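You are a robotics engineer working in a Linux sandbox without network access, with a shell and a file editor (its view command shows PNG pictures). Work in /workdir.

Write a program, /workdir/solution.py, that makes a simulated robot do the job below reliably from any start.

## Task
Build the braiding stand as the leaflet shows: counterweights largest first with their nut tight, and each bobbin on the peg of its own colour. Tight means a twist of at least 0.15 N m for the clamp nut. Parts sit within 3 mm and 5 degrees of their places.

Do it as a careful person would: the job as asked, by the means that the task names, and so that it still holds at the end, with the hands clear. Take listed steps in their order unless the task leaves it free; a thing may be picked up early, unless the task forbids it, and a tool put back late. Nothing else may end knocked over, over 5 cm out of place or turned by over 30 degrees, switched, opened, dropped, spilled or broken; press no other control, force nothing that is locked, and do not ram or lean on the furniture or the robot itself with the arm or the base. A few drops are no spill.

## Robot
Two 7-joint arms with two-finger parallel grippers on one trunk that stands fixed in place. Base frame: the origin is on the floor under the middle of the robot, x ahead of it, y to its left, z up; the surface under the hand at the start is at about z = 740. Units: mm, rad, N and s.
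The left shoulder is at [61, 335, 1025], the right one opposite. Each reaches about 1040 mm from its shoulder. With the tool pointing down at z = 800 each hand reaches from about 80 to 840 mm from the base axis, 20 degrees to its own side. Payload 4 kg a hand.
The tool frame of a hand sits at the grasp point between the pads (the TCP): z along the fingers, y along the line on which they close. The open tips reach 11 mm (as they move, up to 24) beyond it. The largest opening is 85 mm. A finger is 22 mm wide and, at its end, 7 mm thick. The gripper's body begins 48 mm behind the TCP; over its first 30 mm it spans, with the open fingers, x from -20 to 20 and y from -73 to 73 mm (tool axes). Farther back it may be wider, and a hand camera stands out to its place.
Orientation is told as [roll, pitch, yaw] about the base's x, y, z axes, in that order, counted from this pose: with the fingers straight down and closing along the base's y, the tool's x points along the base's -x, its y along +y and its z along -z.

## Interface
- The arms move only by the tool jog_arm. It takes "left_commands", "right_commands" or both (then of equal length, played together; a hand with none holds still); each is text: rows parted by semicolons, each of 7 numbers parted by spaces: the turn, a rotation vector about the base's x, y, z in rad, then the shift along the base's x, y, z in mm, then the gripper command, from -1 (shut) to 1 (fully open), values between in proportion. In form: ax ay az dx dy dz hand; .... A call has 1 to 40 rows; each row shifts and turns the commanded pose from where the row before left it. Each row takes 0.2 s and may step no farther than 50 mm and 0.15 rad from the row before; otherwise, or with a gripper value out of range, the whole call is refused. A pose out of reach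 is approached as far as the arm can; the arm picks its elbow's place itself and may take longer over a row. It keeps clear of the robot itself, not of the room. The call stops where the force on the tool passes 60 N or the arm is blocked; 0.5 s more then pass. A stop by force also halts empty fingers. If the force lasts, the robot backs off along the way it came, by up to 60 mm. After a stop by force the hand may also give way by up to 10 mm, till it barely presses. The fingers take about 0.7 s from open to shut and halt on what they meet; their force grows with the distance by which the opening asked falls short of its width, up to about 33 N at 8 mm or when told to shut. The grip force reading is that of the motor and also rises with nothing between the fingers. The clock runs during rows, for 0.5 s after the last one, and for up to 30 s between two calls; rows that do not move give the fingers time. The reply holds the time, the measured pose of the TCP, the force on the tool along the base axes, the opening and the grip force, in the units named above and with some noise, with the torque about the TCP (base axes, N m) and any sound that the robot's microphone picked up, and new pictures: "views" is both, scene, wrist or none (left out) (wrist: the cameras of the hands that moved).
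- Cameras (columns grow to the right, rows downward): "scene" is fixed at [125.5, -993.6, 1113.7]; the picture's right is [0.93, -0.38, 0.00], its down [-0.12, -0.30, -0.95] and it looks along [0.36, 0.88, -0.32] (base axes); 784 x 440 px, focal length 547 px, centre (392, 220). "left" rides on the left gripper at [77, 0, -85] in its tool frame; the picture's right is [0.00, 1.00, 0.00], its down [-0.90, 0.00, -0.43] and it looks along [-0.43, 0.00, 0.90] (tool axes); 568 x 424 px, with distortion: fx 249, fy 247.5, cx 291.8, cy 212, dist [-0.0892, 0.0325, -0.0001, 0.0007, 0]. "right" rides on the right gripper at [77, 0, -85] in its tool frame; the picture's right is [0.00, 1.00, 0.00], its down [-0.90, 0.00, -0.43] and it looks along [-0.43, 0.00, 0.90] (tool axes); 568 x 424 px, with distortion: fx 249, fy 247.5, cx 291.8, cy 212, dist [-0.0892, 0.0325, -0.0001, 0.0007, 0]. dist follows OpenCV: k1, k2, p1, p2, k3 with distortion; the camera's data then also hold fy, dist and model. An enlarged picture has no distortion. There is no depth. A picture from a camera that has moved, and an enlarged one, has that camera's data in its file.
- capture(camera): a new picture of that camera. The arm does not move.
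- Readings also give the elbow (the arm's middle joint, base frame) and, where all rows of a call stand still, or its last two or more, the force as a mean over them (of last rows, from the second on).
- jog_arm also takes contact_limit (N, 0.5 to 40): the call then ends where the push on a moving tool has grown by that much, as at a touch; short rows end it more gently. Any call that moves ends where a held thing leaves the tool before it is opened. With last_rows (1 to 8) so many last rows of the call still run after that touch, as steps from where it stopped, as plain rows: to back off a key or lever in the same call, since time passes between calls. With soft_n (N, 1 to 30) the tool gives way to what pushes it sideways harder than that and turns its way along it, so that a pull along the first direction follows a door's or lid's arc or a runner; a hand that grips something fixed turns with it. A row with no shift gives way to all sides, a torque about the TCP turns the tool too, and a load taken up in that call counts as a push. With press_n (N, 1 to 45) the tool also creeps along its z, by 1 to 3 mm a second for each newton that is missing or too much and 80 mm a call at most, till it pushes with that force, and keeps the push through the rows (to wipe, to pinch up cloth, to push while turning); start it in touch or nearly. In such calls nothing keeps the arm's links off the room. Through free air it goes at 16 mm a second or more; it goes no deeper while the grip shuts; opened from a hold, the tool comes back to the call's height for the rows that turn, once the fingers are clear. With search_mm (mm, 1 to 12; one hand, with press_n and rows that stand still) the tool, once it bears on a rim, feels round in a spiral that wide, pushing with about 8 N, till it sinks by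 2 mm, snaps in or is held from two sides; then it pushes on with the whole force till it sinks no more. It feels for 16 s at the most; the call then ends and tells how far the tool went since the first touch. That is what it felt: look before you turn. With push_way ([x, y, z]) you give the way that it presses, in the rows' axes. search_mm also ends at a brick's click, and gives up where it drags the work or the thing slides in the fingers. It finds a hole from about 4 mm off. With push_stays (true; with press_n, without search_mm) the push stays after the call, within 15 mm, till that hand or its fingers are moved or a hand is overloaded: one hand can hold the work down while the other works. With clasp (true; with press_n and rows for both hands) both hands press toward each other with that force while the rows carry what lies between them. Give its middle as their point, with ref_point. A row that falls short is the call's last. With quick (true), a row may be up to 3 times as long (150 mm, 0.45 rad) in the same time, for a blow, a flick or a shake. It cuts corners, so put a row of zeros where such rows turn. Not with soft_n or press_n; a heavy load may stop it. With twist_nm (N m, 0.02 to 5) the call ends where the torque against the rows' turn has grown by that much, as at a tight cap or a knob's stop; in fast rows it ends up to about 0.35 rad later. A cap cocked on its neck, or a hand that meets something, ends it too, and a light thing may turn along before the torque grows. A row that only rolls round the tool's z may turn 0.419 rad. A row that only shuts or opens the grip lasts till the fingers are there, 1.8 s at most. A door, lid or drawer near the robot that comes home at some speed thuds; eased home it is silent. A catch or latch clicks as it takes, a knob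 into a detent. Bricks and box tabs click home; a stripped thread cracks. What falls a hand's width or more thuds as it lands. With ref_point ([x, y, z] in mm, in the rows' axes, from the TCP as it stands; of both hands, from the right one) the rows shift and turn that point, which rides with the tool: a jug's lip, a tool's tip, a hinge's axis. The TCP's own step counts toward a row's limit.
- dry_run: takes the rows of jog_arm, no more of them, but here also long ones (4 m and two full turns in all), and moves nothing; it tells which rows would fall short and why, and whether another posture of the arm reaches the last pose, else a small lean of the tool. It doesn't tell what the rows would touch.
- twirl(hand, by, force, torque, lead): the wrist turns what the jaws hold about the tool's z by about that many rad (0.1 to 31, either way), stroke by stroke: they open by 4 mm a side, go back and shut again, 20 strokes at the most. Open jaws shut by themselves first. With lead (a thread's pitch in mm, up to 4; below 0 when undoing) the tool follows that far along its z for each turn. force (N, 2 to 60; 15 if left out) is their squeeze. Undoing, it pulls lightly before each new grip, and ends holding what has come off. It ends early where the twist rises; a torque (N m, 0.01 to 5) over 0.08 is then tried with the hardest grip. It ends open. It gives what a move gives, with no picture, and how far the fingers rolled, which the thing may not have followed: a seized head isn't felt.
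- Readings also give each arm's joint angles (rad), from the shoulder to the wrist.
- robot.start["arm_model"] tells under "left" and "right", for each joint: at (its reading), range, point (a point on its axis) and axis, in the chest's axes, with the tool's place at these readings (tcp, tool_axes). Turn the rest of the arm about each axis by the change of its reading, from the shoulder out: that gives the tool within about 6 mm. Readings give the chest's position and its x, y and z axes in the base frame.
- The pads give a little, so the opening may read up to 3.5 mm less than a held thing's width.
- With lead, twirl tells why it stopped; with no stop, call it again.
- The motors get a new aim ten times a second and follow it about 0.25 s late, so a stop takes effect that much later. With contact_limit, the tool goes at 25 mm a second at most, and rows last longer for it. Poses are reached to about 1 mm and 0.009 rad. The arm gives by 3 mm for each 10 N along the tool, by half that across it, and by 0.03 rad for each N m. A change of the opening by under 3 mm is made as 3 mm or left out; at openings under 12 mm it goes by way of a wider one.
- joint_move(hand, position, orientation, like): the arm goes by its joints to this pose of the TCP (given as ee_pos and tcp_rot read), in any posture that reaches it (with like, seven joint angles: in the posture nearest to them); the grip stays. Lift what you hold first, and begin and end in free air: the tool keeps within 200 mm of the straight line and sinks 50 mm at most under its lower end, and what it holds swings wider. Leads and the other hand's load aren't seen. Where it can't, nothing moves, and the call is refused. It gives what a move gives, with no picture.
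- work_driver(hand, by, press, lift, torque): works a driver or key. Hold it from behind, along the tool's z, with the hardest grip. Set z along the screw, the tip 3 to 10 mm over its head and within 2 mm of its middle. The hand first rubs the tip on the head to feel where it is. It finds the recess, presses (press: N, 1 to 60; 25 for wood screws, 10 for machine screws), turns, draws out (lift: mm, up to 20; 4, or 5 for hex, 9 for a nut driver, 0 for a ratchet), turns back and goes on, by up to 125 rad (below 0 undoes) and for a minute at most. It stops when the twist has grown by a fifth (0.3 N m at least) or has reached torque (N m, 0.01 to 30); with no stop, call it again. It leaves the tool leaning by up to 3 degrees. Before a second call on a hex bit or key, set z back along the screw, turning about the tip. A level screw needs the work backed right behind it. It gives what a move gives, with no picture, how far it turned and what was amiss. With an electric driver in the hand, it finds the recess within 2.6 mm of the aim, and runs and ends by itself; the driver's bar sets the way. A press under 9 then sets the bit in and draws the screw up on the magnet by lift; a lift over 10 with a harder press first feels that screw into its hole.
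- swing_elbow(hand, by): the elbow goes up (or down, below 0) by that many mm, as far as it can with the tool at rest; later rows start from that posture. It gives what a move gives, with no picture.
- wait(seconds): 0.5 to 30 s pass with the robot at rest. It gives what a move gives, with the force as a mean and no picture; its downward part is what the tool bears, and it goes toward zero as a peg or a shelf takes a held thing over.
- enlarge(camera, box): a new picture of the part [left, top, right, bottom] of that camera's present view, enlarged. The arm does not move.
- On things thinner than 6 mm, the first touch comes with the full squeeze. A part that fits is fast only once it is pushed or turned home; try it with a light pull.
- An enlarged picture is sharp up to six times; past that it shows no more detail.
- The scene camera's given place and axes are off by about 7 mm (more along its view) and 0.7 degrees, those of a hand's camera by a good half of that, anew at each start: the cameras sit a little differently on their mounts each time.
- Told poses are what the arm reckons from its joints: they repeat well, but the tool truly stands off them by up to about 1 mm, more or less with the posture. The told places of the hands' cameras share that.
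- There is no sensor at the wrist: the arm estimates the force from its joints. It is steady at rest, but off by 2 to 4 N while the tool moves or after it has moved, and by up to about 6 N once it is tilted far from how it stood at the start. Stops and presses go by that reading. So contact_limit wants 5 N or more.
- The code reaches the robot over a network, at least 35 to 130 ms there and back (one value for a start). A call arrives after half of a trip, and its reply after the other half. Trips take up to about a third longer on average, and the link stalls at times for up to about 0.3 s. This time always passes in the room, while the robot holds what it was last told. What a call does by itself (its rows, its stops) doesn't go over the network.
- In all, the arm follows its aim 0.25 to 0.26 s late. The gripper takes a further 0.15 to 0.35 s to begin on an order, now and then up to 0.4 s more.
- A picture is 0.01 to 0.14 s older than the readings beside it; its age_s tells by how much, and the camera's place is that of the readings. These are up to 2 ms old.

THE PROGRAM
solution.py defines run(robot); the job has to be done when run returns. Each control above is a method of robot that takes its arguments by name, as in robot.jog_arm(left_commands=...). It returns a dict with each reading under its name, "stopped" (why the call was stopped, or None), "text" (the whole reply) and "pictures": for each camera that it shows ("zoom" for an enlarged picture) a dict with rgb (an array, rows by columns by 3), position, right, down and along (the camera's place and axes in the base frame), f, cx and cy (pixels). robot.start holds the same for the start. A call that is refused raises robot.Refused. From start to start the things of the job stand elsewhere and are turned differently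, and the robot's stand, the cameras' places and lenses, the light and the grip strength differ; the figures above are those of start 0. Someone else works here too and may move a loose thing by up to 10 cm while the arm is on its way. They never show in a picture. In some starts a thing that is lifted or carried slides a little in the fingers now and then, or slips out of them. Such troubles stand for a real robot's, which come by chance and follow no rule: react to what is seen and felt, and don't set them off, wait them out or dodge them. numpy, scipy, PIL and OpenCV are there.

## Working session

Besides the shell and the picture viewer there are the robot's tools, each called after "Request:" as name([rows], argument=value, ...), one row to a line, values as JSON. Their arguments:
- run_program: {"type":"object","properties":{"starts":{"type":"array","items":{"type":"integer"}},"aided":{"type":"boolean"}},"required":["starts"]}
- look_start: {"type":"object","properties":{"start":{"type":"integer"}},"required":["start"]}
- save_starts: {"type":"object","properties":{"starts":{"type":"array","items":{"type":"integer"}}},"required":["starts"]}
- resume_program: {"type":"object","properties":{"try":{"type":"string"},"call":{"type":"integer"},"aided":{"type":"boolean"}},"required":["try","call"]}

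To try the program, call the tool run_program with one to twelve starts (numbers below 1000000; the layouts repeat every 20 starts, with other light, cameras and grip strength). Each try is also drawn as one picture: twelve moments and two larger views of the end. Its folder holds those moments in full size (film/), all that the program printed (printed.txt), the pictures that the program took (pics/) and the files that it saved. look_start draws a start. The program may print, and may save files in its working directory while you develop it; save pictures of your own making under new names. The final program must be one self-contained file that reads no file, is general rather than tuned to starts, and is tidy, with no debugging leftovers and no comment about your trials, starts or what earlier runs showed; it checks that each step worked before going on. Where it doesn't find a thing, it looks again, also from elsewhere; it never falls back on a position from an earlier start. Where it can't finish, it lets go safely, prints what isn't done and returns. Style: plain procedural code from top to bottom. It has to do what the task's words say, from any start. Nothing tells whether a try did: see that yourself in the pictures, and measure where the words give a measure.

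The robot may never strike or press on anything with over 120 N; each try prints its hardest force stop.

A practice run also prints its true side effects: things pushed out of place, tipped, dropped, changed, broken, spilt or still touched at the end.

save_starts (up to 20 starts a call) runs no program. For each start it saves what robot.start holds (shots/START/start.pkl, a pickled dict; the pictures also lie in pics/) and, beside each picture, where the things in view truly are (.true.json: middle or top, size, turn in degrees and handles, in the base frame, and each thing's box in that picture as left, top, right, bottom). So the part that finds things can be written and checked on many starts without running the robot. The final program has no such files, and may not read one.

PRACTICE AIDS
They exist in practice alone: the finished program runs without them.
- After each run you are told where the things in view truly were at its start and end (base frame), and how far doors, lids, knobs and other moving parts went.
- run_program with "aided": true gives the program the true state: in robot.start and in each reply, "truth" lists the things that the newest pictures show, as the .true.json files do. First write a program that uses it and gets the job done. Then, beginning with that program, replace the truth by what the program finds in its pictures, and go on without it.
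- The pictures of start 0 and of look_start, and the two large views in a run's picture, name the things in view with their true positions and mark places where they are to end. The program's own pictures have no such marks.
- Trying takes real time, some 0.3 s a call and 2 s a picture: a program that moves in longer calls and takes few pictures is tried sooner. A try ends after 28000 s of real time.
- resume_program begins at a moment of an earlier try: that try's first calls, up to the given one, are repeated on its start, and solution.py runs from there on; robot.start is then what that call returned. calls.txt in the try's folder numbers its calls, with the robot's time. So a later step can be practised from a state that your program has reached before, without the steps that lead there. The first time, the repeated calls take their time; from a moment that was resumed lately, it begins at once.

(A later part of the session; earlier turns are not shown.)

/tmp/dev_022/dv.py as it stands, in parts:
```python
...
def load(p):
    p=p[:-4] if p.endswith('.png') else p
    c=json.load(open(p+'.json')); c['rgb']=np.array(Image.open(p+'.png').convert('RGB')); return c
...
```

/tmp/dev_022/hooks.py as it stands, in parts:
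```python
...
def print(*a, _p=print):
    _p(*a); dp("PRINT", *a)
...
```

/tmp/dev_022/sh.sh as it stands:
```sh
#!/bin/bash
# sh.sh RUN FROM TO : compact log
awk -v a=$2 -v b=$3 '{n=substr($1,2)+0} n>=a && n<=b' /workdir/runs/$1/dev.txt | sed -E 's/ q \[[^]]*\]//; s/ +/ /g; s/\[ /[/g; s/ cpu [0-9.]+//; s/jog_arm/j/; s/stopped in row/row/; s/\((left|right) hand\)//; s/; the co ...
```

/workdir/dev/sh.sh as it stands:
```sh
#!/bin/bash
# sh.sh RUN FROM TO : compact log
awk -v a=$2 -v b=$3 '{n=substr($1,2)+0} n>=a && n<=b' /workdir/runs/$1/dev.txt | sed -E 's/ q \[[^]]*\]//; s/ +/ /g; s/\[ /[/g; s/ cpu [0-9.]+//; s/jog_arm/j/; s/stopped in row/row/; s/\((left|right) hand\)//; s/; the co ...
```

Request:
run_program(starts=[0,1,2,6,9,13], aided=true)

```text
start 0: the program ran to its end; ended at 1573 s after 864 calls; force stops 0; side effects: ms leg on the floor; picture: runs/022_start0/film.png
truly, at the start (base frame, mm): round stand base middle [440.0, -85.0, 776.0], turned -90.0 degrees; largest counterweight middle [507.0, -518.0, 744.0], turned 157.0 degrees; large counterweight middle [424.0, -431.0, 744.0], turned 141.0 degrees; small counterweight middle [269.0, -208.0, 744.0], turned 11.0 degrees; smallest counterweight middle [413.0, -353.0, 744.0], turned 20.0 degrees; stand leg middle [569.0, -261.0, 835.0], turned -89.0 degrees; stand leg middle [570.0, -315.0, 835.0], turned -89.0 degrees; stand leg middle [571.0, -369.0, 835.0], turned -89.0 degrees; stand leg middle [571.0, -423.0, 835.0], turned -89.0 degrees; leg rail middle [442.0, -269.0, 747.0], turned -112.0 degrees; leg rail middle [408.0, -543.0, 747.0], turned 66.0 degrees; weighted bobbin middle [539.0, 84.0, 759.0], turned -15.0 degrees; weighted bobbin middle [354.0,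 286.0, 759.0], turned -175.0 degrees; weighted bobbin middle [306.0, 458.0, 759.0], turned -111.0 degrees; weighted bobbin middle [290.0, 191.0, 759.0], turned 125.0 degrees; weighted bobbin middle [458.0, 93.0, 759.0], turned 58.0 degrees
truly, at the end (base frame, mm): round stand base middle [440.0, -85.0, 776.0], turned -90.0 degrees; largest counterweight middle [507.0, -518.0, 744.0], turned 157.0 degrees; large counterweight middle [424.0, -431.0, 744.0], turned 141.0 degrees; small counterweight middle [269.0, -208.0, 744.0], turned 11.0 degrees; smallest counterweight middle [413.0, -353.0, 744.0], turned 20.0 degrees; stand leg middle [407.0, -43.0, 840.0], turned 37.0 degrees; stand leg middle [473.0, -127.0, 840.0], turned -89.0 degrees; stand leg middle [473.0, -43.0, 840.0], turned -89.0 degrees; leg rail middle [442.0, -268.0, 747.0], turned -112.0 degrees; leg rail middle [408.0, -543.0, 747.0], turned 66.0 degrees; weighted bobbin middle [539.0, 84.0, 759.0], turned -15.0 degrees; weighted bobbin middle [354.0, 286.0, 759.0], turned -175.0 degrees; weighted bobbin middle [306.0, 458.0, 759.0], turned -111.0 degrees; weighted bobbin middle [290.0, 191.0, 759.0], turned 125.0 degrees; weighted bobbin middle [458.0, 93.0, 759.0], turned 58.0 degrees; weighted bobbin middle [459.0, 340.0, 759.0], turned 44.0 degrees
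leg 2: the leg has left the fingers
leg 3: the leg has left the fingers
leg 4: the fingers shut to 0.0 mm on the leg 4
leg 4: the leg 4 is not in sight
leg 4: the fingers shut to 0.0 mm on the leg 4
leg 4: the leg 4 is not in sight
leg 4: the leg 4 is not in sight
leg 4: the leg 4 is not in sight
Not done: leg 4, rail 1, rail 2

start 1: the program ran to its end; ended at 649 s after 283 calls; force stops 0; side effects: none; picture: runs/022_start1/film.png
truly, at the start (base frame, mm): round stand base middle [480.0, -31.0, 776.0], turned -88.0 degrees; largest counterweight middle [376.0, -220.0, 744.0], turned 46.0 degrees; large counterweight middle [440.0, -496.0, 744.0], turned 10.0 degrees; small counterweight middle [409.0, -308.0, 744.0], turned 79.0 degrees; smallest counterweight middle [307.0, -293.0, 744.0], turned 32.0 degrees; stand leg middle [573.0, -215.0, 835.0], turned -89.0 degrees; stand leg middle [574.0, -269.0, 835.0], turned -89.0 degrees; stand leg middle [574.0, -323.0, 835.0], turned -89.0 degrees; stand leg middle [575.0, -377.0, 835.0], turned -89.0 degrees; leg rail middle [567.0, -511.0, 747.0], turned 45.0 degrees; leg rail middle [351.0, -385.0, 747.0], turned 122.0 degrees; weighted bobbin middle [321.0, 147.0, 759.0], turned -56.0 degrees; weighted bobbin middle [301.0, 428.0, 759.0], turned 175.0 degrees; weighted bobbin middle [300.0, 213.0, 759.0], turned -37.0 degrees; weighted bobbin middle [400.0, 482.0, 759.0], turned -108.0 degrees; weighted bobbin middle [399.0, 394.0, 759.0], turned 159.0 degrees
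truly, at the end (base frame, mm): round stand base middle [479.0, -31.0, 776.0], turned -88.0 degrees; largest counterweight middle [376.0, -220.0, 744.0], turned 46.0 degrees; large counterweight middle [440.0, -496.0, 744.0], turned 10.0 degrees; small counterweight middle [409.0, -308.0, 744.0], turned 79.0 degrees; smallest counterweight middle [307.0, -293.0, 744.0], turned 32.0 degrees; stand leg middle [509.0, -73.0, 840.0], turned -83.0 degrees; stand leg middle [445.0, 10.0, 840.0], turned 155.0 degrees; stand leg middle [541.0, -32.0, 774.0], turned 102.0 degrees; stand leg middle [511.0, 12.0, 840.0], turned -6.0 degrees; leg rail middle [478.0, 11.0, 856.0], turned 92.0 degrees; leg rail middle [475.0, -74.0, 853.0], turned -88.0 degrees; weighted bobbin middle [321.0, 147.0, 759.0], turned -56.0 degrees; weighted bobbin middle [301.0, 428.0, 759.0], turned 175.0 degrees; weighted bobbin middle [300.0, 213.0, 759.0], turned -37.0 degrees; weighted bobbin middle [400.0, 482.0, 759.0], turned -108.0 degrees; weighted bobbin middle [399.0, 394.0, 759.0], turned 159.0 degrees
leg 1: the leg has left the fingers
leg 3: the leg has left the fingers
leg 4: the leg has left the fingers
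rail 1: the rail has left the fingers
rail 2: the rail has left the fingers
The braiding stand is built.

start 2: the program ran to its end; ended at 485 s after 219 calls; force stops 0; side effects: none; picture: runs/022_start2/film.png
truly, at the start (base frame, mm): round stand base middle [582.0, -93.0, 776.0], turned -88.0 degrees; largest counterweight middle [459.0, -279.0, 744.0], turned 34.0 degrees; large counterweight middle [553.0, -274.0, 744.0], turned 122.0 degrees; small counterweight middle [448.0, -445.0, 744.0], turned -101.0 degrees; smallest counterweight middle [631.0, -268.0, 744.0], turned 41.0 degrees; stand leg middle [739.0, -273.0, 835.0], turned -92.0 degrees; stand leg middle [737.0, -327.0, 835.0], turned -92.0 degrees; stand leg middle [736.0, -381.0, 835.0], turned -92.0 degrees; stand leg middle [734.0, -435.0, 835.0], turned -92.0 degrees; leg rail middle [528.0, -555.0, 747.0], turned -32.0 degrees; leg rail middle [599.0, -354.0, 747.0], turned -109.0 degrees; weighted bobbin middle [748.0, 11.0, 759.0], turned 174.0 degrees; weighted bobbin middle [494.0, 183.0, 759.0], turned 41.0 degrees; weighted bobbin middle [668.0, 341.0, 759.0], turned 155.0 degrees; weighted bobbin middle [564.0, 100.0, 759.0], turned 66.0 degrees; weighted bobbin middle [555.0, 340.0, 759.0], turned -173.0 degrees
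truly, at the end (base frame, mm): round stand base middle [582.0, -93.0, 776.0], turned -88.0 degrees; largest counterweight middle [459.0, -279.0, 744.0], turned 34.0 degrees; large counterweight middle [552.0, -272.0, 744.0], turned 123.0 degrees; small counterweight middle [448.0, -445.0, 744.0], turned -101.0 degrees; smallest counterweight middle [631.0, -268.0, 744.0], turned 41.0 degrees; stand leg middle [739.0, -273.0, 835.0], turned -92.0 degrees; stand leg middle [616.0, -134.0, 840.0], turned -90.0 degrees; stand leg middle [600.0, -273.0, 750.0], turned -130.0 degrees; stand leg middle [613.0, -50.0, 840.0], turned -106.0 degrees; leg rail middle [528.0, -555.0, 747.0], turned -32.0 degrees; leg rail middle [599.0, -354.0, 747.0], turned -109.0 degrees; weighted bobbin middle [748.0, 11.0, 759.0], turned 174.0 degrees; weighted bobbin middle [494.0, 183.0, 759.0], turned 41.0 degrees; weighted bobbin middle [668.0, 341.0, 759.0], turned 155.0 degrees; weighted bobbin middle [564.0, 100.0, 759.0], turned 66.0 degrees; weighted bobbin middle [555.0, 340.0, 759.0], turned -173.0 degrees
leg 1: the leg has left the fingers
leg 3: the leg has left the fingers
leg 3: the left arm stopped 6 mm short: None
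leg 3: the left arm stopped 6 mm short: None
leg 3: the left arm has no free way to [ 630. -299.  828.]
leg 3: the left arm has no free way to [ 630. -299.  828.]
leg 3: the left arm has no free way to [ 630. -299.  828.]
leg 3: the left arm has no free way to [ 630. -299.  828.]
leg 3: the left arm has no free way to [ 630. -299.  828.]
leg 3: the left arm has no free way to [ 630. -299.  828.]
leg 3: the left arm has no free way to [ 630. -299.  828.]
leg 3: the left arm has no free way to [ 630. -299.  828.]
leg 3: the left arm has no free way to [ 630. -299.  828.]
leg 3: the left arm has no free way to [ 630. -299.  828.]
leg 3: the left arm has no free way to [ 630. -299.  828.]
Not done: leg 3, leg 4, rail 1, rail 2

start 6: the program ran to its end; ended at 601 s after 293 calls; force stops 0; side effects: none; picture: runs/022_start6/film.png
truly, at the start (base frame, mm): round stand base middle [533.0, 70.0, 776.0], turned -93.0 degrees; largest counterweight middle [544.0, -180.0, 744.0], turned 15.0 degrees; large counterweight middle [378.0, -384.0, 744.0], turned 35.0 degrees; small counterweight middle [398.0, -184.0, 744.0], turned 101.0 degrees; smallest counterweight middle [396.0, -111.0, 744.0], turned -91.0 degrees; stand leg middle [647.0, -111.0, 835.0], turned -91.0 degrees; stand leg middle [646.0, -164.0, 835.0], turned -91.0 degrees; stand leg middle [645.0, -218.0, 835.0], turned -91.0 degrees; stand leg middle [643.0, -272.0, 835.0], turned -91.0 degrees; leg rail middle [409.0, -273.0, 747.0], turned 93.0 degrees; leg rail middle [633.0, -354.0, 747.0], turned -74.0 degrees; weighted bobbin middle [502.0, 585.0, 759.0], turned -122.0 degrees; weighted bobbin middle [360.0, 401.0, 759.0], turned -175.0 degrees; weighted bobbin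 middle [530.0, 471.0, 759.0], turned -59.0 degrees; weighted bobbin middle [340.0, 84.0, 759.0], turned -172.0 degrees; weighted bobbin middle [474.0, 353.0, 759.0], turned 152.0 degrees
truly, at the end (base frame, mm): round stand base middle [533.0, 70.0, 776.0], turned -93.0 degrees; largest counterweight middle [544.0, -180.0, 744.0], turned 15.0 degrees; large counterweight middle [378.0, -384.0, 744.0], turned 35.0 degrees; small counterweight middle [398.0, -184.0, 744.0], turned 101.0 degrees; smallest counterweight middle [396.0, -111.0, 744.0], turned -91.0 degrees; stand leg middle [564.0, 27.0, 840.0], turned -148.0 degrees; stand leg middle [498.0, 31.0, 840.0], turned -139.0 degrees; stand leg middle [503.0, 114.0, 840.0], turned -91.0 degrees; stand leg middle [569.0, 110.0, 840.0], turned -90.0 degrees; leg rail middle [531.0, 28.0, 856.0], turned 86.0 degrees; leg rail middle [536.0, 112.0, 856.0], turned -94.0 degrees; weighted bobbin middle [360.0, 401.0, 759.0], turned -175.0 degrees; weighted bobbin middle [530.0, 471.0, 759.0], turned -59.0 degrees; weighted bobbin middle [340.0, 84.0, 759.0], turned -172.0 degrees; weighted bobbin middle [474.0, 353.0, 759.0], turned 152.0 degrees; weighted bobbin middle [411.0, 260.0, 759.0], turned 137.0 degrees
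leg 2: the leg has left the fingers
leg 3: the leg has left the fingers
leg 4: the leg has left the fingers
rail 1: the rail has left the fingers
rail 1: the rail has left the fingers
rail 2: the rail has left the fingers
The braiding stand is built.

start 9: the program ran to its end; ended at 616 s after 184 calls; force stops 0; side effects: none; picture: runs/022_start9/film.png
truly, at the start (base frame, mm): round stand base middle [506.0, 82.0, 776.0], turned -89.0 degrees; largest counterweight middle [639.0, -333.0, 744.0], turned -117.0 degrees; large counterweight middle [441.0, -335.0, 744.0], turned 40.0 degrees; small counterweight middle [519.0, -368.0, 744.0], turned 111.0 degrees; smallest counterweight middle [462.0, -105.0, 744.0], turned -24.0 degrees; stand leg middle [621.0, -91.0, 835.0], turned -82.0 degrees; stand leg middle [628.0, -145.0, 835.0], turned -82.0 degrees; stand leg middle [636.0, -198.0, 835.0], turned -82.0 degrees; stand leg middle [643.0, -252.0, 835.0], turned -82.0 degrees; leg rail middle [478.0, -251.0, 747.0], turned -70.0 degrees; leg rail middle [314.0, 15.0, 747.0], turned -164.0 degrees; weighted bobbin middle [429.0, 356.0, 759.0], turned 91.0 degrees; weighted bobbin middle [366.0, 259.0, 759.0], turned 146.0 degrees; weighted bobbin middle [429.0, 532.0, 759.0], turned 19.0 degrees; weighted bobbin middle [347.0, 521.0, 759.0], turned -146.0 degrees; weighted bobbin middle [607.0, 572.0, 759.0], turned 49.0 degrees
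truly, at the end (base frame, mm): round stand base middle [506.0, 82.0, 776.0], turned -89.0 degrees; largest counterweight middle [639.0, -333.0, 744.0], turned -117.0 degrees; large counterweight middle [441.0, -335.0, 744.0], turned 40.0 degrees; small counterweight middle [519.0, -368.0, 744.0], turned 111.0 degrees; smallest counterweight middle [462.0, -105.0, 744.0], turned -24.0 degrees; stand leg middle [472.0, 123.0, 840.0], turned -81.0 degrees; stand leg middle [589.0, -155.0, 750.0], turned 8.0 degrees; stand leg middle [540.0, 40.0, 840.0], turned -124.0 degrees; stand leg middle [538.0, 124.0, 840.0], turned -17.0 degrees; leg rail middle [477.0, -252.0, 747.0], turned -71.0 degrees; leg rail middle [314.0, 15.0, 747.0], turned -164.0 degrees; weighted bobbin middle [429.0, 356.0, 759.0], turned 91.0 degrees; weighted bobbin middle [366.0, 259.0, 759.0], turned 146.0 degrees; weighted bobbin middle [429.0, 532.0, 759.0], turned 19.0 degrees; weighted bobbin middle [347.0, 521.0, 759.0], turned -146.0 degrees; weighted bobbin middle [607.0, 572.0, 759.0], turned 49.0 degrees
leg 1: the leg has left the fingers
leg 2: the leg has left the fingers
leg 4: the leg has left the fingers
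leg 4: no hand can bring the leg 4 to its place
leg 4: no hand can bring the leg 4 to its place
leg 4: no hand can bring the leg 4 to its place
leg 4: no hand can bring the leg 4 to its place
leg 4: no hand can bring the leg 4 to its place
leg 4: no hand can bring the leg 4 to its place
leg 4: no hand can bring the leg 4 to its place
leg 4: no hand can bring the leg 4 to its place
leg 4: no hand can bring the leg 4 to its place
leg 4: no hand can bring the leg 4 to its place
leg 4: no hand can bring the leg 4 to its place
leg 4: no hand can bring the leg 4 to its place
leg 4: no hand can bring the leg 4 to its place
Not done: leg 4, rail 1, rail 2

start 13: the program ran to its end; ended at 874 s after 463 calls; force stops 0; side effects: none; picture: runs/022_start13/film.png
truly, at the start (base frame, mm): round stand base middle [545.0, 51.0, 776.0], turned -92.0 degrees; largest counterweight middle [492.0, -125.0, 744.0], turned 17.0 degrees; large counterweight middle [411.0, -142.0, 744.0], turned -123.0 degrees; small counterweight middle [354.0, -61.0, 744.0], turned 18.0 degrees; smallest counterweight middle [777.0, -276.0, 744.0], turned 14.0 degrees; stand leg middle [650.0, -154.0, 835.0], turned -90.0 degrees; stand leg middle [650.0, -208.0, 835.0], turned -90.0 degrees; stand leg middle [650.0, -262.0, 835.0], turned -90.0 degrees; stand leg middle [650.0, -316.0, 835.0], turned -90.0 degrees; leg rail middle [372.0, -249.0, 747.0], turned -9.0 degrees; leg rail middle [475.0, -368.0, 747.0], turned 81.0 degrees; weighted bobbin middle [735.0, 104.0, 759.0], turned -10.0 degrees; weighted bobbin middle [349.0, 118.0, 759.0], turned 51.0 degrees; weighted bobbin middle [415.0, 566.0, 759.0], turned 132.0 degrees; weighted bobbin middle [494.0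, 424.0, 759.0], turned -38.0 degrees; weighted bobbin middle [428.0, 412.0, 759.0], turned -167.0 degrees
truly, at the end (base frame, mm): round stand base middle [546.0, 51.0, 776.0], turned -92.0 degrees; largest counterweight middle [494.0, -122.0, 744.0], turned 17.0 degrees; large counterweight middle [410.0, -141.0, 744.0], turned -122.0 degrees; small counterweight middle [354.0, -61.0, 744.0], turned 18.0 degrees; smallest counterweight middle [777.0, -276.0, 744.0], turned 14.0 degrees; stand leg middle [514.0, 94.0, 840.0], turned -97.0 degrees; stand leg middle [577.0, 9.0, 840.0], turned 129.0 degrees; stand leg middle [511.0, 10.0, 840.0], turned 115.0 degrees; stand leg middle [580.0, 92.0, 840.0], turned 23.0 degrees; leg rail middle [544.0, 9.0, 856.0], turned -92.0 degrees; leg rail middle [547.0, 94.0, 856.0], turned 88.0 degrees; weighted bobbin middle [735.0, 104.0, 759.0], turned -10.0 degrees; weighted bobbin middle [349.0, 118.0, 759.0], turned 51.0 degrees; weighted bobbin middle [415.0, 566.0, 759.0], turned 132.0 degrees; weighted bobbin middle [494.0, 424.0, 759.0], turned -38.0 degrees; weighted bobbin middle [428.0, 412.0, 759.0], turned -167.0 degrees
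leg 1: the leg has left the fingers
leg 2: the leg has left the fingers
leg 3: the leg has left the fingers
leg 3: the right arm stopped 5 mm short: stopped in row 6 (right hand): the force on the tool changed by as much as was asked; the commanded pose now lies on the row's line, as far along as the tool got
leg 3: the right arm stopped 6 mm short: stopped in row 6 (right hand): the force on the tool changed by as much as was asked; the commanded pose now lies on the row's line, as far along as the tool got
leg 3: the right arm stopped 5 mm short: stopped in row 6 (right hand): the force on the tool changed by as much as was asked; the commanded pose now lies on the row's line, as far along as the tool got
leg 3: the right arm stopped 5 mm short: stopped in row 6 (right hand): the force on the tool changed by as much as was asked; the commanded pose now lies on the row's line, as far along as the tool got
leg 4: the right arm stopped 4 mm short: stopped in row 6 (right hand): the force on the tool changed by as much as was asked; the commanded pose now lies on the row's line, as far along as the tool got
leg 4: the leg has left the fingers
leg 4: the right arm stopped 6 mm short: stopped in row 6 (right hand): the force on the tool changed by as much as was asked; the commanded pose now lies on the row's line, as far along as the tool got
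rail 1: the rail has left the fingers
The braiding stand is built.
```

```bash
cd /workdir; grep -E "PRINT|FALLEN|DROP|plan |seated|SHORT" runs/022_start0/dev.txt | sed -E 's/ +/ /g; s/ cpu [0-9.]+//' | cut -c1-190 | head -60
```

```text
[24 t80] plan leg 1 right 0 [ 0. 0. 162.5] [ 575. -420.8 907.5 135. 0. ] [472.1 -42. 912.5 135.2 0. ] cost 8
[44 t145] seated leg 1 True
[44 t145] plan leg 2 right 0 [ 0. 0. 162.5] [ 563.7 -259.2 907.5 135. 0. ] [ 472.3 -125.9 912.5 135.2 0. ] cost 9
[54 t169] DROP INJECTED leg 2 1 of 15
[55 t170] PRINT leg 2: the leg has left the fingers
[58 t174] seated leg 2 False
[70 t188] plan leg 2 right 0 [ 0. 0. 162.5] [ 562.4 -260.2 907.5 245. 0. ] [ 472.1 -126.3 912.5 245.2 0. ] cost 9
[73 t198] plan leg 2 right 0 [ 0. 0. 162.5] [ 567.4 -313.1 907.5 245. 0. ] [ 472.1 -126.3 912.5 245.2 0. ] cost 4
[89 t233] seated leg 2 True
[89 t233] plan leg 3 right 0 [ 0. 0. 162.5] [ 571.2 -366.9 907.5 245. 0. ] [406.4 -42.1 912.4 240.1 0. ] cost 9
[98 t257] DROP INJECTED leg 3 3 of 21
[99 t259] PRINT leg 3: the leg has left the fingers
[102 t262] seated leg 3 False
[111 t271] FALLEN leg mid [ 470.3 -252.1 765.6] yaw -176 lean 93 score 0.89 TRUE d [-0.3 -0.9 -0.6] stand leg tilt 93
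[120 t288] FALLEN leg mid [ 382.1 -102.4 755.3] yaw 86 lean 86 score -0.38
[123 t295] FALLEN leg mid [ 451.8 -117.8 881.1] yaw 126 lean 140 score 0.38 TRUE d [ 21.2 -9.2 -41.1] stand leg tilt 0
[201 t417] FALLEN leg mid [339.9 -75.3 826.9] yaw 183 lean 27 score 0.22
[204 t427] FALLEN leg mid [439.6 -50.3 833.7] yaw 150 lean 18 score -0.45 TRUE d [33.4 7.3 6.3] stand leg tilt 0
[210 t439] FALLEN leg mid [396.2 -53.7 836.6] yaw 102 lean 10 score -0.51
[213 t449] FALLEN leg mid [420.8 -40.8 832.8] yaw 88 lean 20 score -0.57 TRUE d [52.2 -2.2 7.2] stand leg tilt 0
[219 t461] FALLEN leg mid [387.2 -73.8 761.8] yaw 83 lean 86 score -0.29 TRUE d [ 52.8 -11.2 14.2] round stand base tilt 0
[222 t471] FALLEN leg mid [381.1 -72.2 773.8] yaw 92 lean 72 score -0.30
[243 t502] plan leg 3 left 61.0 [ 19.1 0. 145.6] [ 413.9 -255.6 781.4 3.5 -32.3] [412.7 -24.3 895.5 70.2 61. ] cost 41
[272 t556] seated leg 3 True
[322 t639] FALLEN leg mid [449.7 -76.1 863.5] yaw -123 lean 28 score 0.00 TRUE d [ 23.3 33.1 -23.5] stand leg tilt 0
[325 t645] FALLEN leg mid [ 450.5 -210.3 754.6] yaw 79 lean 88 score -0.73 TRUE d [ -8.5 -57.7 -7.6] leg rail tilt 0
[342 t678] FALLEN leg mid [408.3 -42.5 837.4] yaw 69 lean 0 score 0.00 TRUE d [-1.3 -0.5 2.6] stand leg tilt 0
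[345 t686] FALLEN leg mid [376.8 -79.4 923.3] yaw -54 lean 140 score 0.56
[345 t686] plan leg 4 left 140.0 [ 12.5 0. 120.1] [ 393.7 -102.9 908.3 125.7 0. ] [520. 506. 762.5 300. 50. ] cost 25 RELAY
[353 t726] PRINT leg 4: the fingers shut to 0.0 mm on the leg 4
[358 t732] seated leg 4 False
[405 t816] FALLEN leg mid [469.9 -40.8 838. ] yaw -164 lean 0 score 0.17 TRUE d [ 3.1 -2.2 2. ] stand leg tilt 0
[408 t824] FALLEN leg mid [468.1 -43.3 838. ] yaw -139 lean 0 score 0.23 TRUE d [4.9 0.3 2. ] stand leg tilt 0
[436 t868] FALLEN leg mid [407.8 -42.7 838. ] yaw -6 lean 0 score 0.00 TRUE d [-0.8 -0.3 2. ] stand leg tilt 0
[439 t875] FALLEN leg mid [419.5 -59.8 922.5] yaw -23 lean 140 score 0.08
[445 t886] FALLEN leg mid [456.7 -63.9 894.3] yaw -59 lean 25 score 0.00
[448 t892] FALLEN leg mid [456.3 -64.9 889.6] yaw -128 lean 26 score 0.00 TRUE d [ 16.7 21.9 -49.6] stand leg tilt 0
[457 t912] FALLEN leg mid [408.2 -44.2 834. ] yaw 18 lean 0 score 0.00 TRUE d [-1.2 1.2 6. ] stand leg tilt 0
[460 t919] FALLEN leg mid [404.8 -43.9 838. ] yaw 84 lean 0 score 0.00 TRUE d [2.2 0.9 2. ] stand leg tilt 0
[471 t938] FALLEN leg mid [565.1 -76.1 903.9] yaw 61 lean 41 score 0.00
[476 t948] FALLEN leg mid [469.5 -41.6 830. ] yaw 103 lean 0 score 0.17 TRUE d [ 3.5 -1.4 10. ] stand leg tilt 0
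[494 t972] PRINT leg 4: the leg 4 is not in sight
[497 t979] seated leg 4 False
[500 t982] plan leg 4 right 0 [ 0. 0. 162.5] [ 556.9 -225.4 907.5 285. 0. ] [ 406.6 -126.3 912.5 275.2 0. ] cost 10
[572 t1087] FALLEN leg mid [431.7 -68.4 927.6] yaw 14 lean 33 score 0.05
[577 t1100] FALLEN leg mid [422.9 -60.1 919.4] yaw -17 lean 140 score 0.53
[577 t1100] plan leg 4 left 125.0 [16. 0. 53.8] [412.4 -56.8 957.4 162.7 -15. ] [553.1 511.3 766. 60. 35. ] cost 39 RELAY
[585 t1146] PRINT leg 4: the fingers shut to 0.0 mm on the leg 4
[590 t1154] seated leg 4 False
[658 t1269] FALLEN leg mid [367.1 -61.8 923.5] yaw 19 lean 140 score 0.11
[662 t1281] FALLEN leg mid [408.8 -44.5 838. ] yaw -113 lean 0 score 0.18 TRUE d [-1.8 1.5 2. ] stand leg tilt 0
[680 t1305] PRINT leg 4: the leg 4 is not in sight
[683 t1311] seated leg 4 False
[704 t1336] FALLEN leg mid [440.5 -65.6 820.4] yaw 159 lean 41 score -0.86 TRUE d [32.5 22.6 19.6] stand leg tilt 0
[707 t1343] FALLEN leg mid [460.3 -57.3 835.1] yaw -130 lean 15 score -0.78 TRUE d [12.7 14.3 4.9] stand leg tilt 0
[772 t1435] PRINT leg 4: the leg 4 is not in sight
[775 t1442] seated leg 4 False
[793 t1466] FALLEN leg mid [461.1 -52.7 834. ] yaw -125 lean 17 score -0.81 TRUE d [11.9 9.7 6. ] stand leg tilt 0
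[796 t1473] FALLEN leg mid [461. -53.1 834.2] yaw -125 lean 17 score -0.82 TRUE d [12. 10.1 5.8] stand leg tilt 0
[859 t1562] PRINT leg 4: the leg 4 is not in sight
```

```bash
cd /workdir; grep -E "PRINT|FALLEN|DROP|plan |seated|SHORT|lowered" runs/022_start1/dev.txt | sed -E 's/ +/ /g; s/ cpu [0-9.]+//' | cut -c1-190 | tail -22; dev/sh.sh 022_start2 150 178
```

```text
[176 t401] plan leg 4 left -38.0 [-13.5 0. 152.2] [502.5 491.1 766. 119.9 51.2] [440.6 -85.8 902.3 57.3 -38. ] cost 15
[189 t431] lowered, left 0.5 foot off [-0.3 -0.8 0.5]
[191 t434] seated leg 4 True
[191 t434] plan rail 1 right 0 [ 0. 0. 25.5] [ 568.2 -511.2 765.5 136. 0. ] [477.8 10.7 875.8 182.1 0. ] cost 15
[202 t453] DROP INJECTED rail 1 3 of 35
[203 t455] PRINT rail 1: the rail has left the fingers
[210 t464] seated rail 1 False
[215 t471] plan rail 1 right 0 [ 0. 0. 25.5] [ 561.2 -498.2 765.5 128. 0. ] [476.8 10.5 875.8 182. 0. ] cost 15
[232 t506] lowered, left -1.2 foot off [ 0.3 -0.8 -1.2]
[234 t508] seated rail 1 True
[234 t508] plan rail 2 right -4 [ 4.7 0. 26.2] [ 348.7 -386.6 766.2 214. -4. ] [476.7 -73.4 876.5 182.2 -4. ] cost 32
[243 t526] DROP INJECTED rail 2 7 of 21
[244 t528] PRINT rail 2: the rail has left the fingers
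[249 t536] seated rail 2 False
[252 t539] plan rail 2 right 46 [20.9 0. 26.1] [ 414.7 -258.7 766.1 30. 46. ] [460.5 -74. 876.3 182.3 46. ] cost 254
[255 t554] plan rail 2 right 32 [16.6 0. 27.7] [ 410.6 -262.7 767.7 31.3 32. ] [464.8 -73.9 877.9 182.3 32. ] cost 161
[268 t591] lowered, left 8.5 foot off [-0.2 0. 8.5]
[270 t609] lowered, left 8.3 foot off [ 0.3 -1.9 8.3]
[272 t628] lowered, left 8.2 foot off [0.5 0.5 8.2]
[279 t642] lowered, left 0.1 foot off [-0.3 -1. 0.1]
[281 t644] seated rail 2 True
[283 t649] PRINT The braiding stand is built.
[150] base True [581.78, -94.47, 764.1, 1.87] d [-0.19, 0.17, 0.03, -0.03]
[150] fit leg foot [547.5 -49.9 750.1] d [3. 2.2 -0. ] rot [0.1 -0.1 -0. ] edge 0.21
[150] seated leg 3 False
[150] ==== STEP leg 3
[150] look at [669.7 -330.5 760. ] right [665.3 -330.5 966.6 180.4 0. ]
[152] j l 19 [489.3 499.6 1085.1] F [1.2 -0.1 0.3] gap 85.2 
[154] j r 6 [665.8 -330.9 965.9] F [0.2 -1.3 0.3] gap 85.2 
[155] stray [[604.0, -276.0, 755.0], [520.0, -101.0, 755.0], [552.0, -94.0, 755.0]]
[155] look at [520.1 -100.6 755. ] right [506.5 -121.6 879.1 237. 0. ]
[157] j r 7 [507. -122. 878.8] F [2. -1.9 -0.6] gap 85.2 
[158] stray [[621.0, -288.0, 755.0]]
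[158] look at [551.7 -94.4 755. ] right [520.3 -141.1 868.4 236.1 15. ]
[160] j r 2 [519.1 -140.6 869.4] F [0.7 -1. 0.1] gap 85.2 
[161] stray [[635.0, -298.0, 755.0], [501.0, -13.0, 755.0]]
[161] look at [603.8 -275.9 755. ] right [583.6 -290.6 879.1 216.2 0. ]
[163] j r 4 [583. -290.8 879.8] F [0.2 -0.3 0.5] gap 85.2 
[164] stray [[604.0, -276.0, 755.0], [522.0, -112.0, 755.0], [554.0, -88.0, 755.0], [492.0, -168.0, 755.0], [494.0, -89.0, 755.0]]
[164] look at [604.3 -276.1 755. ] right [519.2 -338.3 825.1 216.2 45. ]
[166] j r 6 [520.4 -338.5 825.1] F [2.9 0. 0. ] gap 85.2 
[167] FALLEN leg mid [600.1 -273.5 750.6] yaw 141 lean 90 score 0.95 TRUE d [-0.1 0.5 -0.6] stand leg tilt 90
[167] plan leg 3 left -29.662222270451082 [-13. 0. 50.7] [630.4 -298.5 763.3 140.6 60. ] [649.3 480. 763. 180. 60.3] cost 128 RELAY
[169] j r 9 [488.3 -499.6 1085.6] F [0.2 -0.5 1. ] gap 85.2 
[169] PRINT leg 3: the left arm has no free way to [630. -299. 828.]
[169] look at [547.4 -53.6 930.1] right [518.5 -70.3 1020.3 210. 0. ]
[171] j r 10 [519.9 -71.7 1020.3] F [-0.4 0.1 -0.3] gap 85.2 
[172] base True [582.06, -93.49, 764.05, 1.98] d [0.28, 0.97, -0.05, 0.11]
[172] fit leg foot [546.6 -55.5 750.1] d [2.3 1.9 0. ] rot [0.1 0. 0. ] edge 0.20
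[172] seated leg 3 False
[172] ==== STEP leg 3
[172] plan leg 3 left -29.662222270451082 [-13. 0. 50.7] [630.4 -298.5 763.3 140.6 60. ] [649.3 480. 763. 180. 60.3] cost 127 RELAY
[174] j r 10 [489.7 -500.2 1085.1] F [1.6 -0.3 -0.4] gap 85.2 
[174] PRINT leg 3: the left arm has no free way to [630. -299. 828.]
[174] look at [547.6 -52.7 930.1] right [518.7 -69.4 1020.2 210.1 0. ]
[176] j r 10 [518.2 -70.6 1021.1] F [0.6 0. -1.6] gap 85.2 
[177] base True [581.77, -93.2, 764.06, 1.97] d [-0.28, 0.29, 0.0, -0.01]
[177] fit leg foot [546.2 -54.4 750.1] d [2. 1.2 -0. ] rot [0.2 -0.1 0. ] edge 0.14
[177] seated leg 3 False
[177] ==== STEP leg 3
[177] plan leg 3 left -29.662222270451082 [-13. 0. 50.7] [630.4 -298.5 763.3 140.6 60. ] [649.3 480. 763. 180. 60.3] cost 127 RELAY
```

```bash
cd /workdir; dev/sh.sh 022_start1 183 270 200 | grep -v -E "look at|route"; python3 - <<'E'
import pickle,numpy as np
L=pickle.load(open('/workdir/runs/022_start1/log.pkl','rb'))
for n,_,r in L:
    if n>185: print(n,[(list(map(int,t['centre'])),t.get('tilt')) for t in r.get('truth',[]) if t['name']=='stand leg'])
E
```

```text
[183] j l 7 [502.3 490.6 816.4] F [-1.9 0.6 -0.3] gap 13.6 
[185] j l 36 [442. -86. 956.8] F [-3.4 -0.3 1.4] gap 13.6 
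[186] fit leg foot [449.5 -74.9 805.1] d [-0.4 -0. 1.1] rot [0. 0.5 -0.4] edge 0.69
[186] fit leg foot [450.7 -72.6 805.7] d [-5.3 0.1 -0.8] rot [-0. 1.1 -0.3] edge 0.60
[186] fit leg foot [450.8 -72.7 805.7] d [-1.2 0.1 -0.2] rot [-0. -0.8 -1.2] edge 0.63
[186] fit leg foot [450.4 -73.1 805.2] d [-0.6 0.2 -0.2] rot [-0. -0.3 -0.6] edge 0.61
[186] fit leg foot [450.2 -73.7 805.2] d [-0.1 0. 0.1] rot [0. 0.3 0.9] edge 0.65
[186] fit leg foot [450.1 -73.8 805.2] d [1.2 0. 0.1] rot [0. -0.1 0.8] edge 0.63
[186] fit leg foot [449.5 -74.8 805.1] d [0.6 -0. -0.4] rot [0. -0.1 -0.9] edge 0.69
[186] fit leg foot [446.9 -78.5 805.5] d [-2.4 0.1 -0.1] rot [0. 1.4 -2.2] edge 0.74
[186] fit leg foot [446.7 -78.9 805.5] d [1.3 0.1 -0.3] rot [0. -0.1 -1.5] edge 0.75
[186] fit leg foot [444.4 -82.3 805.9] d [1.2 0.2 -1. ] rot [0. -0. -1.] edge 0.69
[186] fit leg foot [443.9 -83.2 805.9] d [1.8 0.2 0.3] rot [0. -1.3 -0.7] edge 0.69
[186] fit leg foot [443.5 -83.7 806. ] d [5.1 0.2 -1. ] rot [0. -2.8 -0.5] edge 0.69
[186] held True SLID [-0.4 -0. -1.1] lean 0.6 TRUE d [1.4 -0.4 -1.1] tilt 1
[186] base True [479.35, -31.27, 764.26, 2.14] d [0.21, -0.08, 0.2, -0.17]
[187] j l 4 [439.5 -86.6 921.9] F [-2. -0.9 1.7] gap 13.6 
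[188] j l 2 [439.6 -86.8 920. ] F [-2. -0.7 1.7] gap 13.6 
[189] j l 10 {'cl': 7} [439.9 -87.5 902.2] F [-2.2 -0.7 2.7] gap 13.6 row 10 : TOUCH
[189] lowered, left 0.5 foot off [-0.3 -0.8 0.5]
[191] j l 7 [439.2 -87.8 962.2] F [-1. -1. 0.7] gap 20.8 
[191] fit leg foot [447.5 -74.6 750.3] d [-0.3 0.3 0. ] rot [0.1 0. 0. ] edge 0.66
[191] seated leg 4 True
[191] ==== STEP rail 1
[191] plan rail 1 right 0 [0. 0. 25.5] [568.2 -511.2 765.5 136. 0. ] [477.8 10.7 875.8 182.1 0. ] cost 15
[193] j l 25 [489.3 500.2 1085.2] F [-1.5 -1.5 0.7] gap 20.8 
[195] j r 6 [568. -511.1 830.3] F [1.3 1. 0. ] gap 85.2 
[196] fit rail foot [566.6 -511.9 740. ] d [1.2 -1.1 -0. ] rot [0. 0. -0.4] edge 0.94
[197] j r 2 [567.1 -512. 799.7] F [0. 1.7 1.3] gap 40.4 
[198] j r 7 {'cl': 10} [566.1 -512.1 765.4] F [1.7 1.1 0.7] gap 40.4 
[199] fit rail foot [566. -512.2 740. ] d [0.2 0.3 -0. ] rot [-0. 0. 0.4] edge 0.87
[199] fit rail foot [565.8 -512. 739.3] d [0.3 0. -0.7] rot [0. 0. 0.1] edge 0.88
[200] j r 5 [567.1 -512.8 798.7] F [-0.2 1.4 1.5] gap 26.0 
[202] j r 6 [546.5 -455.4 855.4] F [1.6 0.7 2.2] gap 42.0 
[202] DROP INJECTED rail 1 3 of 35
[203] PRINT rail 1: the rail has left the fingers
[205] j r 5 [546.5 -455.3 905.9] F [-0.2 1. 1.6] gap 32.8 
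[207] j r 5 [489.5 -500. 1084.2] F [3.2 0.5 1.1] gap 32.8 
[209] j l 11 [456.4 62. 941.5] F [-1.5 -0.5 1.2] gap 20.8 
[210] base True [478.28, -31.44, 764.32, 2.03] d [-1.07, -0.18, 0.06, -0.11]
[210] fit rail foot [475.4 7.2 850.3] d [-2.6 2.6 -0. ] rot [-0. -0. 0.1] edge 0.09
[210] seated rail 1 False
[210] ==== STEP rail 1
[212] j l 11 [489.6 499.2 1084.9] F [-1.8 -0.3 1.5] gap 85.2 
[214] j r 3 [541.9 -453.7 967.5] F [0.6 2.1 2. ] gap 32.8 
[215] plan rail 1 right 0 [0. 0. 25.5] [561.2 -498.2 765.5 128. 0. ] [476.8 10.5 875.8 182. 0. ] cost 15
[217] j r 5 [561.4 -498.9 829.8] F [1.7 0.6 0.5] gap 85.2 
[218] fit rail foot [561. -498.4 740. ] d [0.5 -0.3 -0. ] rot [0. 0. 0.6] edge 0.98
[219] j r 2 [561.1 -498.4 799.4] F [0.6 0.1 1.7] gap 39.6 
[220] j r 7 {'cl': 10} [560.5 -498.8 766.1] F [2. 0.5 2.1] gap 39.6 
[221] fit rail foot [560.4 -499. 740. ] d [-0.2 0.2 -0. ] rot [-0. 0. -0.4] edge 0.88
[221] fit rail foot [560.1 -498.7 739.2] d [0.5 0. -0.8] rot [0. 0.1 0. ] edge 0.84
[222] j r 4 [561. -497.9 797.7] F [3.3 1. 0.3] gap 26.0 
[224] j r 29 [477.5 11.1 977.4] F [1.8 1.8 -0.3] gap 26.0 
[225] fit rail foot [477.5 10.3 950.7] d [0. 0.1 0. ] rot [-0. -0.3 -0. ] edge 0.86
[225] held True lean 0.3 TRUE d [-0. -0.5 -0.4] tilt 0
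[225] base True [479.83, -31.29, 764.31, 2.18] d [1.55, 0.15, -0.01, 0.16]
[226] j r 2 [477.8 10.6 963.6] F [1. 2.7 3.2] gap 26.0 
[227] j r 2 [477.4 10.5 960.7] F [1.2 1.4 2.2] gap 26.0 
[228] j r 2 [478.7 10.8 960.5] F [0.1 3.9 2.7] gap 26.0 
[229] j r 2 [478.7 10.8 960.7] F [0.1 3.9 2.8] gap 26.0 
[230] j r 2 [478.8 10.8 960.7] F [0.2 3.8 2.8] gap 26.0 
[231] j r 2 [477.6 10.6 960.6] F [2.1 3.5 2.8] gap 26.0 
[232] j r 32 {'cl': 7} [477.7 11.6 875.4] F [0.3 0.6 1.8] gap 26.0 row 32 : TOUCH
[232] lowered, left -1.2 foot off [0.3 -0.8 -1.2]
[234] j r 6 [477.3 11.3 919.9] F [1.5 2. 0.2] gap 32.8 
[234] fit rail foot [478.2 11.2 850.3] d [0. -0.5 -0. ] rot [-0. 0.1 0.3] edge 0.69
[234] seated rail 1 True
[234] ==== STEP rail 2
[234] plan rail 2 right -4 [4.7 0. 26.2] [348.7 -386.6 766.2 214. -4. ] [476.7 -73.4 876.5 182.2 -4. ] cost 32
[236] j r 15 [349.1 -386.3 831.3] F [0.9 1.9 2.1] gap 32.8 
[237] fit rail foot [351.8 -385.1 740. ] d [-1. 0.3 -0. ] rot [-0. 0. 0.7] edge 0.94
[238] j r 2 [348. -388.3 799.8] F [0.8 1. 1.8] gap 40.0 
[239] j r 7 {'cl': 10} [348.2 -387.8 766.2] F [1.7 3.2 2.4] gap 40.0 
[240] fit rail foot [351.6 -385.9 740. ] d [0.6 0.2 -0. ] rot [-0. 0. -0.2] edge 0.86
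[240] fit rail foot [351.4 -386.1 739.3] d [0.3 0. -0.7] rot [0. 0. 0.1] edge 0.90
[241] j r 5 [347.6 -387.7 798. ] F [1. 2.5 -1.1] gap 26.0 
[243] j r 10 [400.5 -251. 962.8] F [0.9 1.2 1.2] gap 42.0 
[243] text: heard: thud
[243] DROP INJECTED rail 2 7 of 21
[244] PRINT rail 2: the rail has left the fingers
[246] j r 5 [400.5 -251.4 1013. ] F [2.2 0.4 -0.2] gap 32.8 
[248] j r 8 [483.3 -107.1 953.8] F [1.1 1.6 0.8] gap 32.8 
[249] base True [479.72, -31.25, 764.23, 2.26] d [-0.11, 0.04, -0.08, 0.08]
[249] fit rail foot [479.8 -71.1 850.2] d [-2.2 -1.5 -0. ] rot [0. -0. -0.4] edge 0.31
[249] seated rail 2 False
[249] ==== STEP rail 2
[251] j r 3 [414.3 -203.3 959.8] F [0.8 1.4 2.1] gap 84.8 
[252] plan rail 2 right 46 [20.9 0. 26.1] [414.7 -258.7 766.1 30. 46. ] [460.5 -74. 876.3 182.3 46. ] cost 254
[254] j r 29 [412.9 -259. 833.5] F [0.3 1.3 1.1] gap 84.8 
[255] fit rail foot [396.4 -271.3 740. ] d [1.7 0.5 0. ] rot [-0. -0. 1.3] edge 0.93
[255] plan rail 2 right 32 [16.6 0. 27.7] [410.6 -262.7 767.7 31.3 32. ] [464.8 -73.9 877.9 182.3 32. ] cost 161
[257] j r 2 [410.8 -262.2 832.6] F [1.4 2.9 3.3] gap 84.8 
[258] fit rail foot [396.2 -271.3 740. ] d [-1.2 -0.2 -0. ] rot [0. 0. -0.7] edge 0.97
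[259] j r 2 [410.2 -263.4 799.4] F [1.5 2. 3.7] gap 40.0 
[260] j r 7 {'cl': 10} [410.4 -262.5 767.7] F [2.4 3.2 3.1] gap 40.0 
[261] fit rail foot [396.1 -271. 740. ] d [0.1 0.2 -0. ] rot [-0. 0. -0.] edge 0.87
[261] fit rail foot [396. -271. 739.6] d [-0.1 0. -0.4] rot [0. 1.7 0.1] edge 0.97
[262] j r 5 [410.7 -262.3 799.8] F [2.4 2.8 2.7] gap 26.0 
[264] j r 33 [465.4 -72.5 979.6] F [0.7 0.2 0.9] gap 26.0 
[265] fit rail foot [481.6 -73. 948.3] d [0.6 0.1 -2.9] rot [0. -2.9 0. ] edge 0.87
[265] held True lean 0.3 TRUE d [0. 0.2 -2.6] tilt 3
[265] base True [479.51, -31.73, 764.24, 2.41] d [-0.21, -0.48, 0.01, 0.15]
[266] j r 2 [464.3 -74.1 965.1] F [2.4 -0.7 -0.6] gap 26.0 
[267] j r 2 [464.8 -74.2 961.9] F [3. 0.2 0. ] gap 26.0 
[268] j r 32 {'cl': 7} [464.8 -74.3 886.3] F [1.8 1.6 0.6] gap 26.0 row 29 : TOUCH
[268] lowered, left 8.5 foot off [-0.2 0. 8.5]
[269] j r 2 {'press_n': 8, 'search_mm': 2, 'push_way': [0, 0, -1]} [463.9 -72.3 885.9] F [2.8 -1.7 7.8] gap 26.0 
[269] text: the right tool went since the first touch: [-0.9, 1.6, -0.1]
[270] j r 7 {'cl': 7} [464.2 -72.2 886.1] F [4.2 -0.7 1.4] gap 26.0 row 3 : TOUCH
[270] lowered, left 8.3 foot off [0.3 -1.9 8.3]
186 [([514, -72, 840], 0), ([445, 10, 840], 0), ([451, -73, 894], 1), ([511, 12, 840], 0)]
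191 [([514, -72, 840], 0), ([445, 10, 840], 0), ([448, -74, 840], 0), ([511, 12, 840], 0)]
196 [([514, -72, 840], 0), ([445, 10, 840], 0), ([448, -74, 840], 0), ([511, 12, 840], 0)]
199 [([514, -72, 840], 0), ([445, 10, 840], 0), ([448, -74, 840], 0), ([511, 12, 840], 0)]
210 [([514, -72, 840], 0), ([445, 10, 840], 0), ([448, -74, 840], 0), ([511, 12, 840], 0)]
215 [([514, -72, 840], 0), ([445, 10, 840], 0), ([448, -74, 840], 0), ([511, 12, 840], 0)]
218 [([514, -72, 840], 0), ([445, 10, 840], 0), ([448, -74, 840], 0), ([511, 12, 840], 0)]
221 [([514, -72, 840], 0), ([445, 10, 840], 0), ([448, -74, 840], 0), ([511, 12, 840], 0)]
225 [([514, -72, 840], 0), ([445, 10, 840], 0), ([448, -74, 840], 0), ([511, 12, 840], 0)]
234 [([514, -72, 840], 0), ([445, 10, 840], 0), ([448, -74, 840], 0), ([511, 12, 840], 0)]
237 [([514, -72, 840], 0), ([445, 10, 840], 0), ([448, -74, 840], 0), ([511, 12, 840], 0)]
240 [([514, -72, 840], 0), ([445, 10, 840], 0), ([448, -74, 840], 0), ([511, 12, 840], 0)]
249 [([514, -72, 840], 0), ([445, 10, 840], 0), ([448, -74, 840], 0), ([511, 12, 840], 0)]
252 [([514, -72, 840], 0), ([445, 10, 840], 0), ([448, -74, 840], 0), ([511, 12, 840], 0)]
255 [([514, -72, 840], 0), ([445, 10, 840], 0), ([448, -74, 840], 0), ([511, 12, 840], 0)]
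258 [([514, -72, 840], 0), ([445, 10, 840], 0), ([448, -74, 840], 0), ([511, 12, 840], 0)]
261 [([514, -72, 840], 0), ([445, 10, 840], 0), ([448, -74, 840], 0), ([511, 12, 840], 0)]
265 [([514, -72, 840], 0), ([445, 10, 840], 0), ([448, -74, 840], 0), ([511, 12, 840], 0)]
276 [([514, -72, 840], 0), ([445, 10, 840], 0), ([541, -32, 774], 90), ([511, 12, 840], 0)]
281 [([509, -73, 840], 4), ([445, 10, 840], 0), ([541, -32, 774], 90), ([511, 12, 840], 0)]
```

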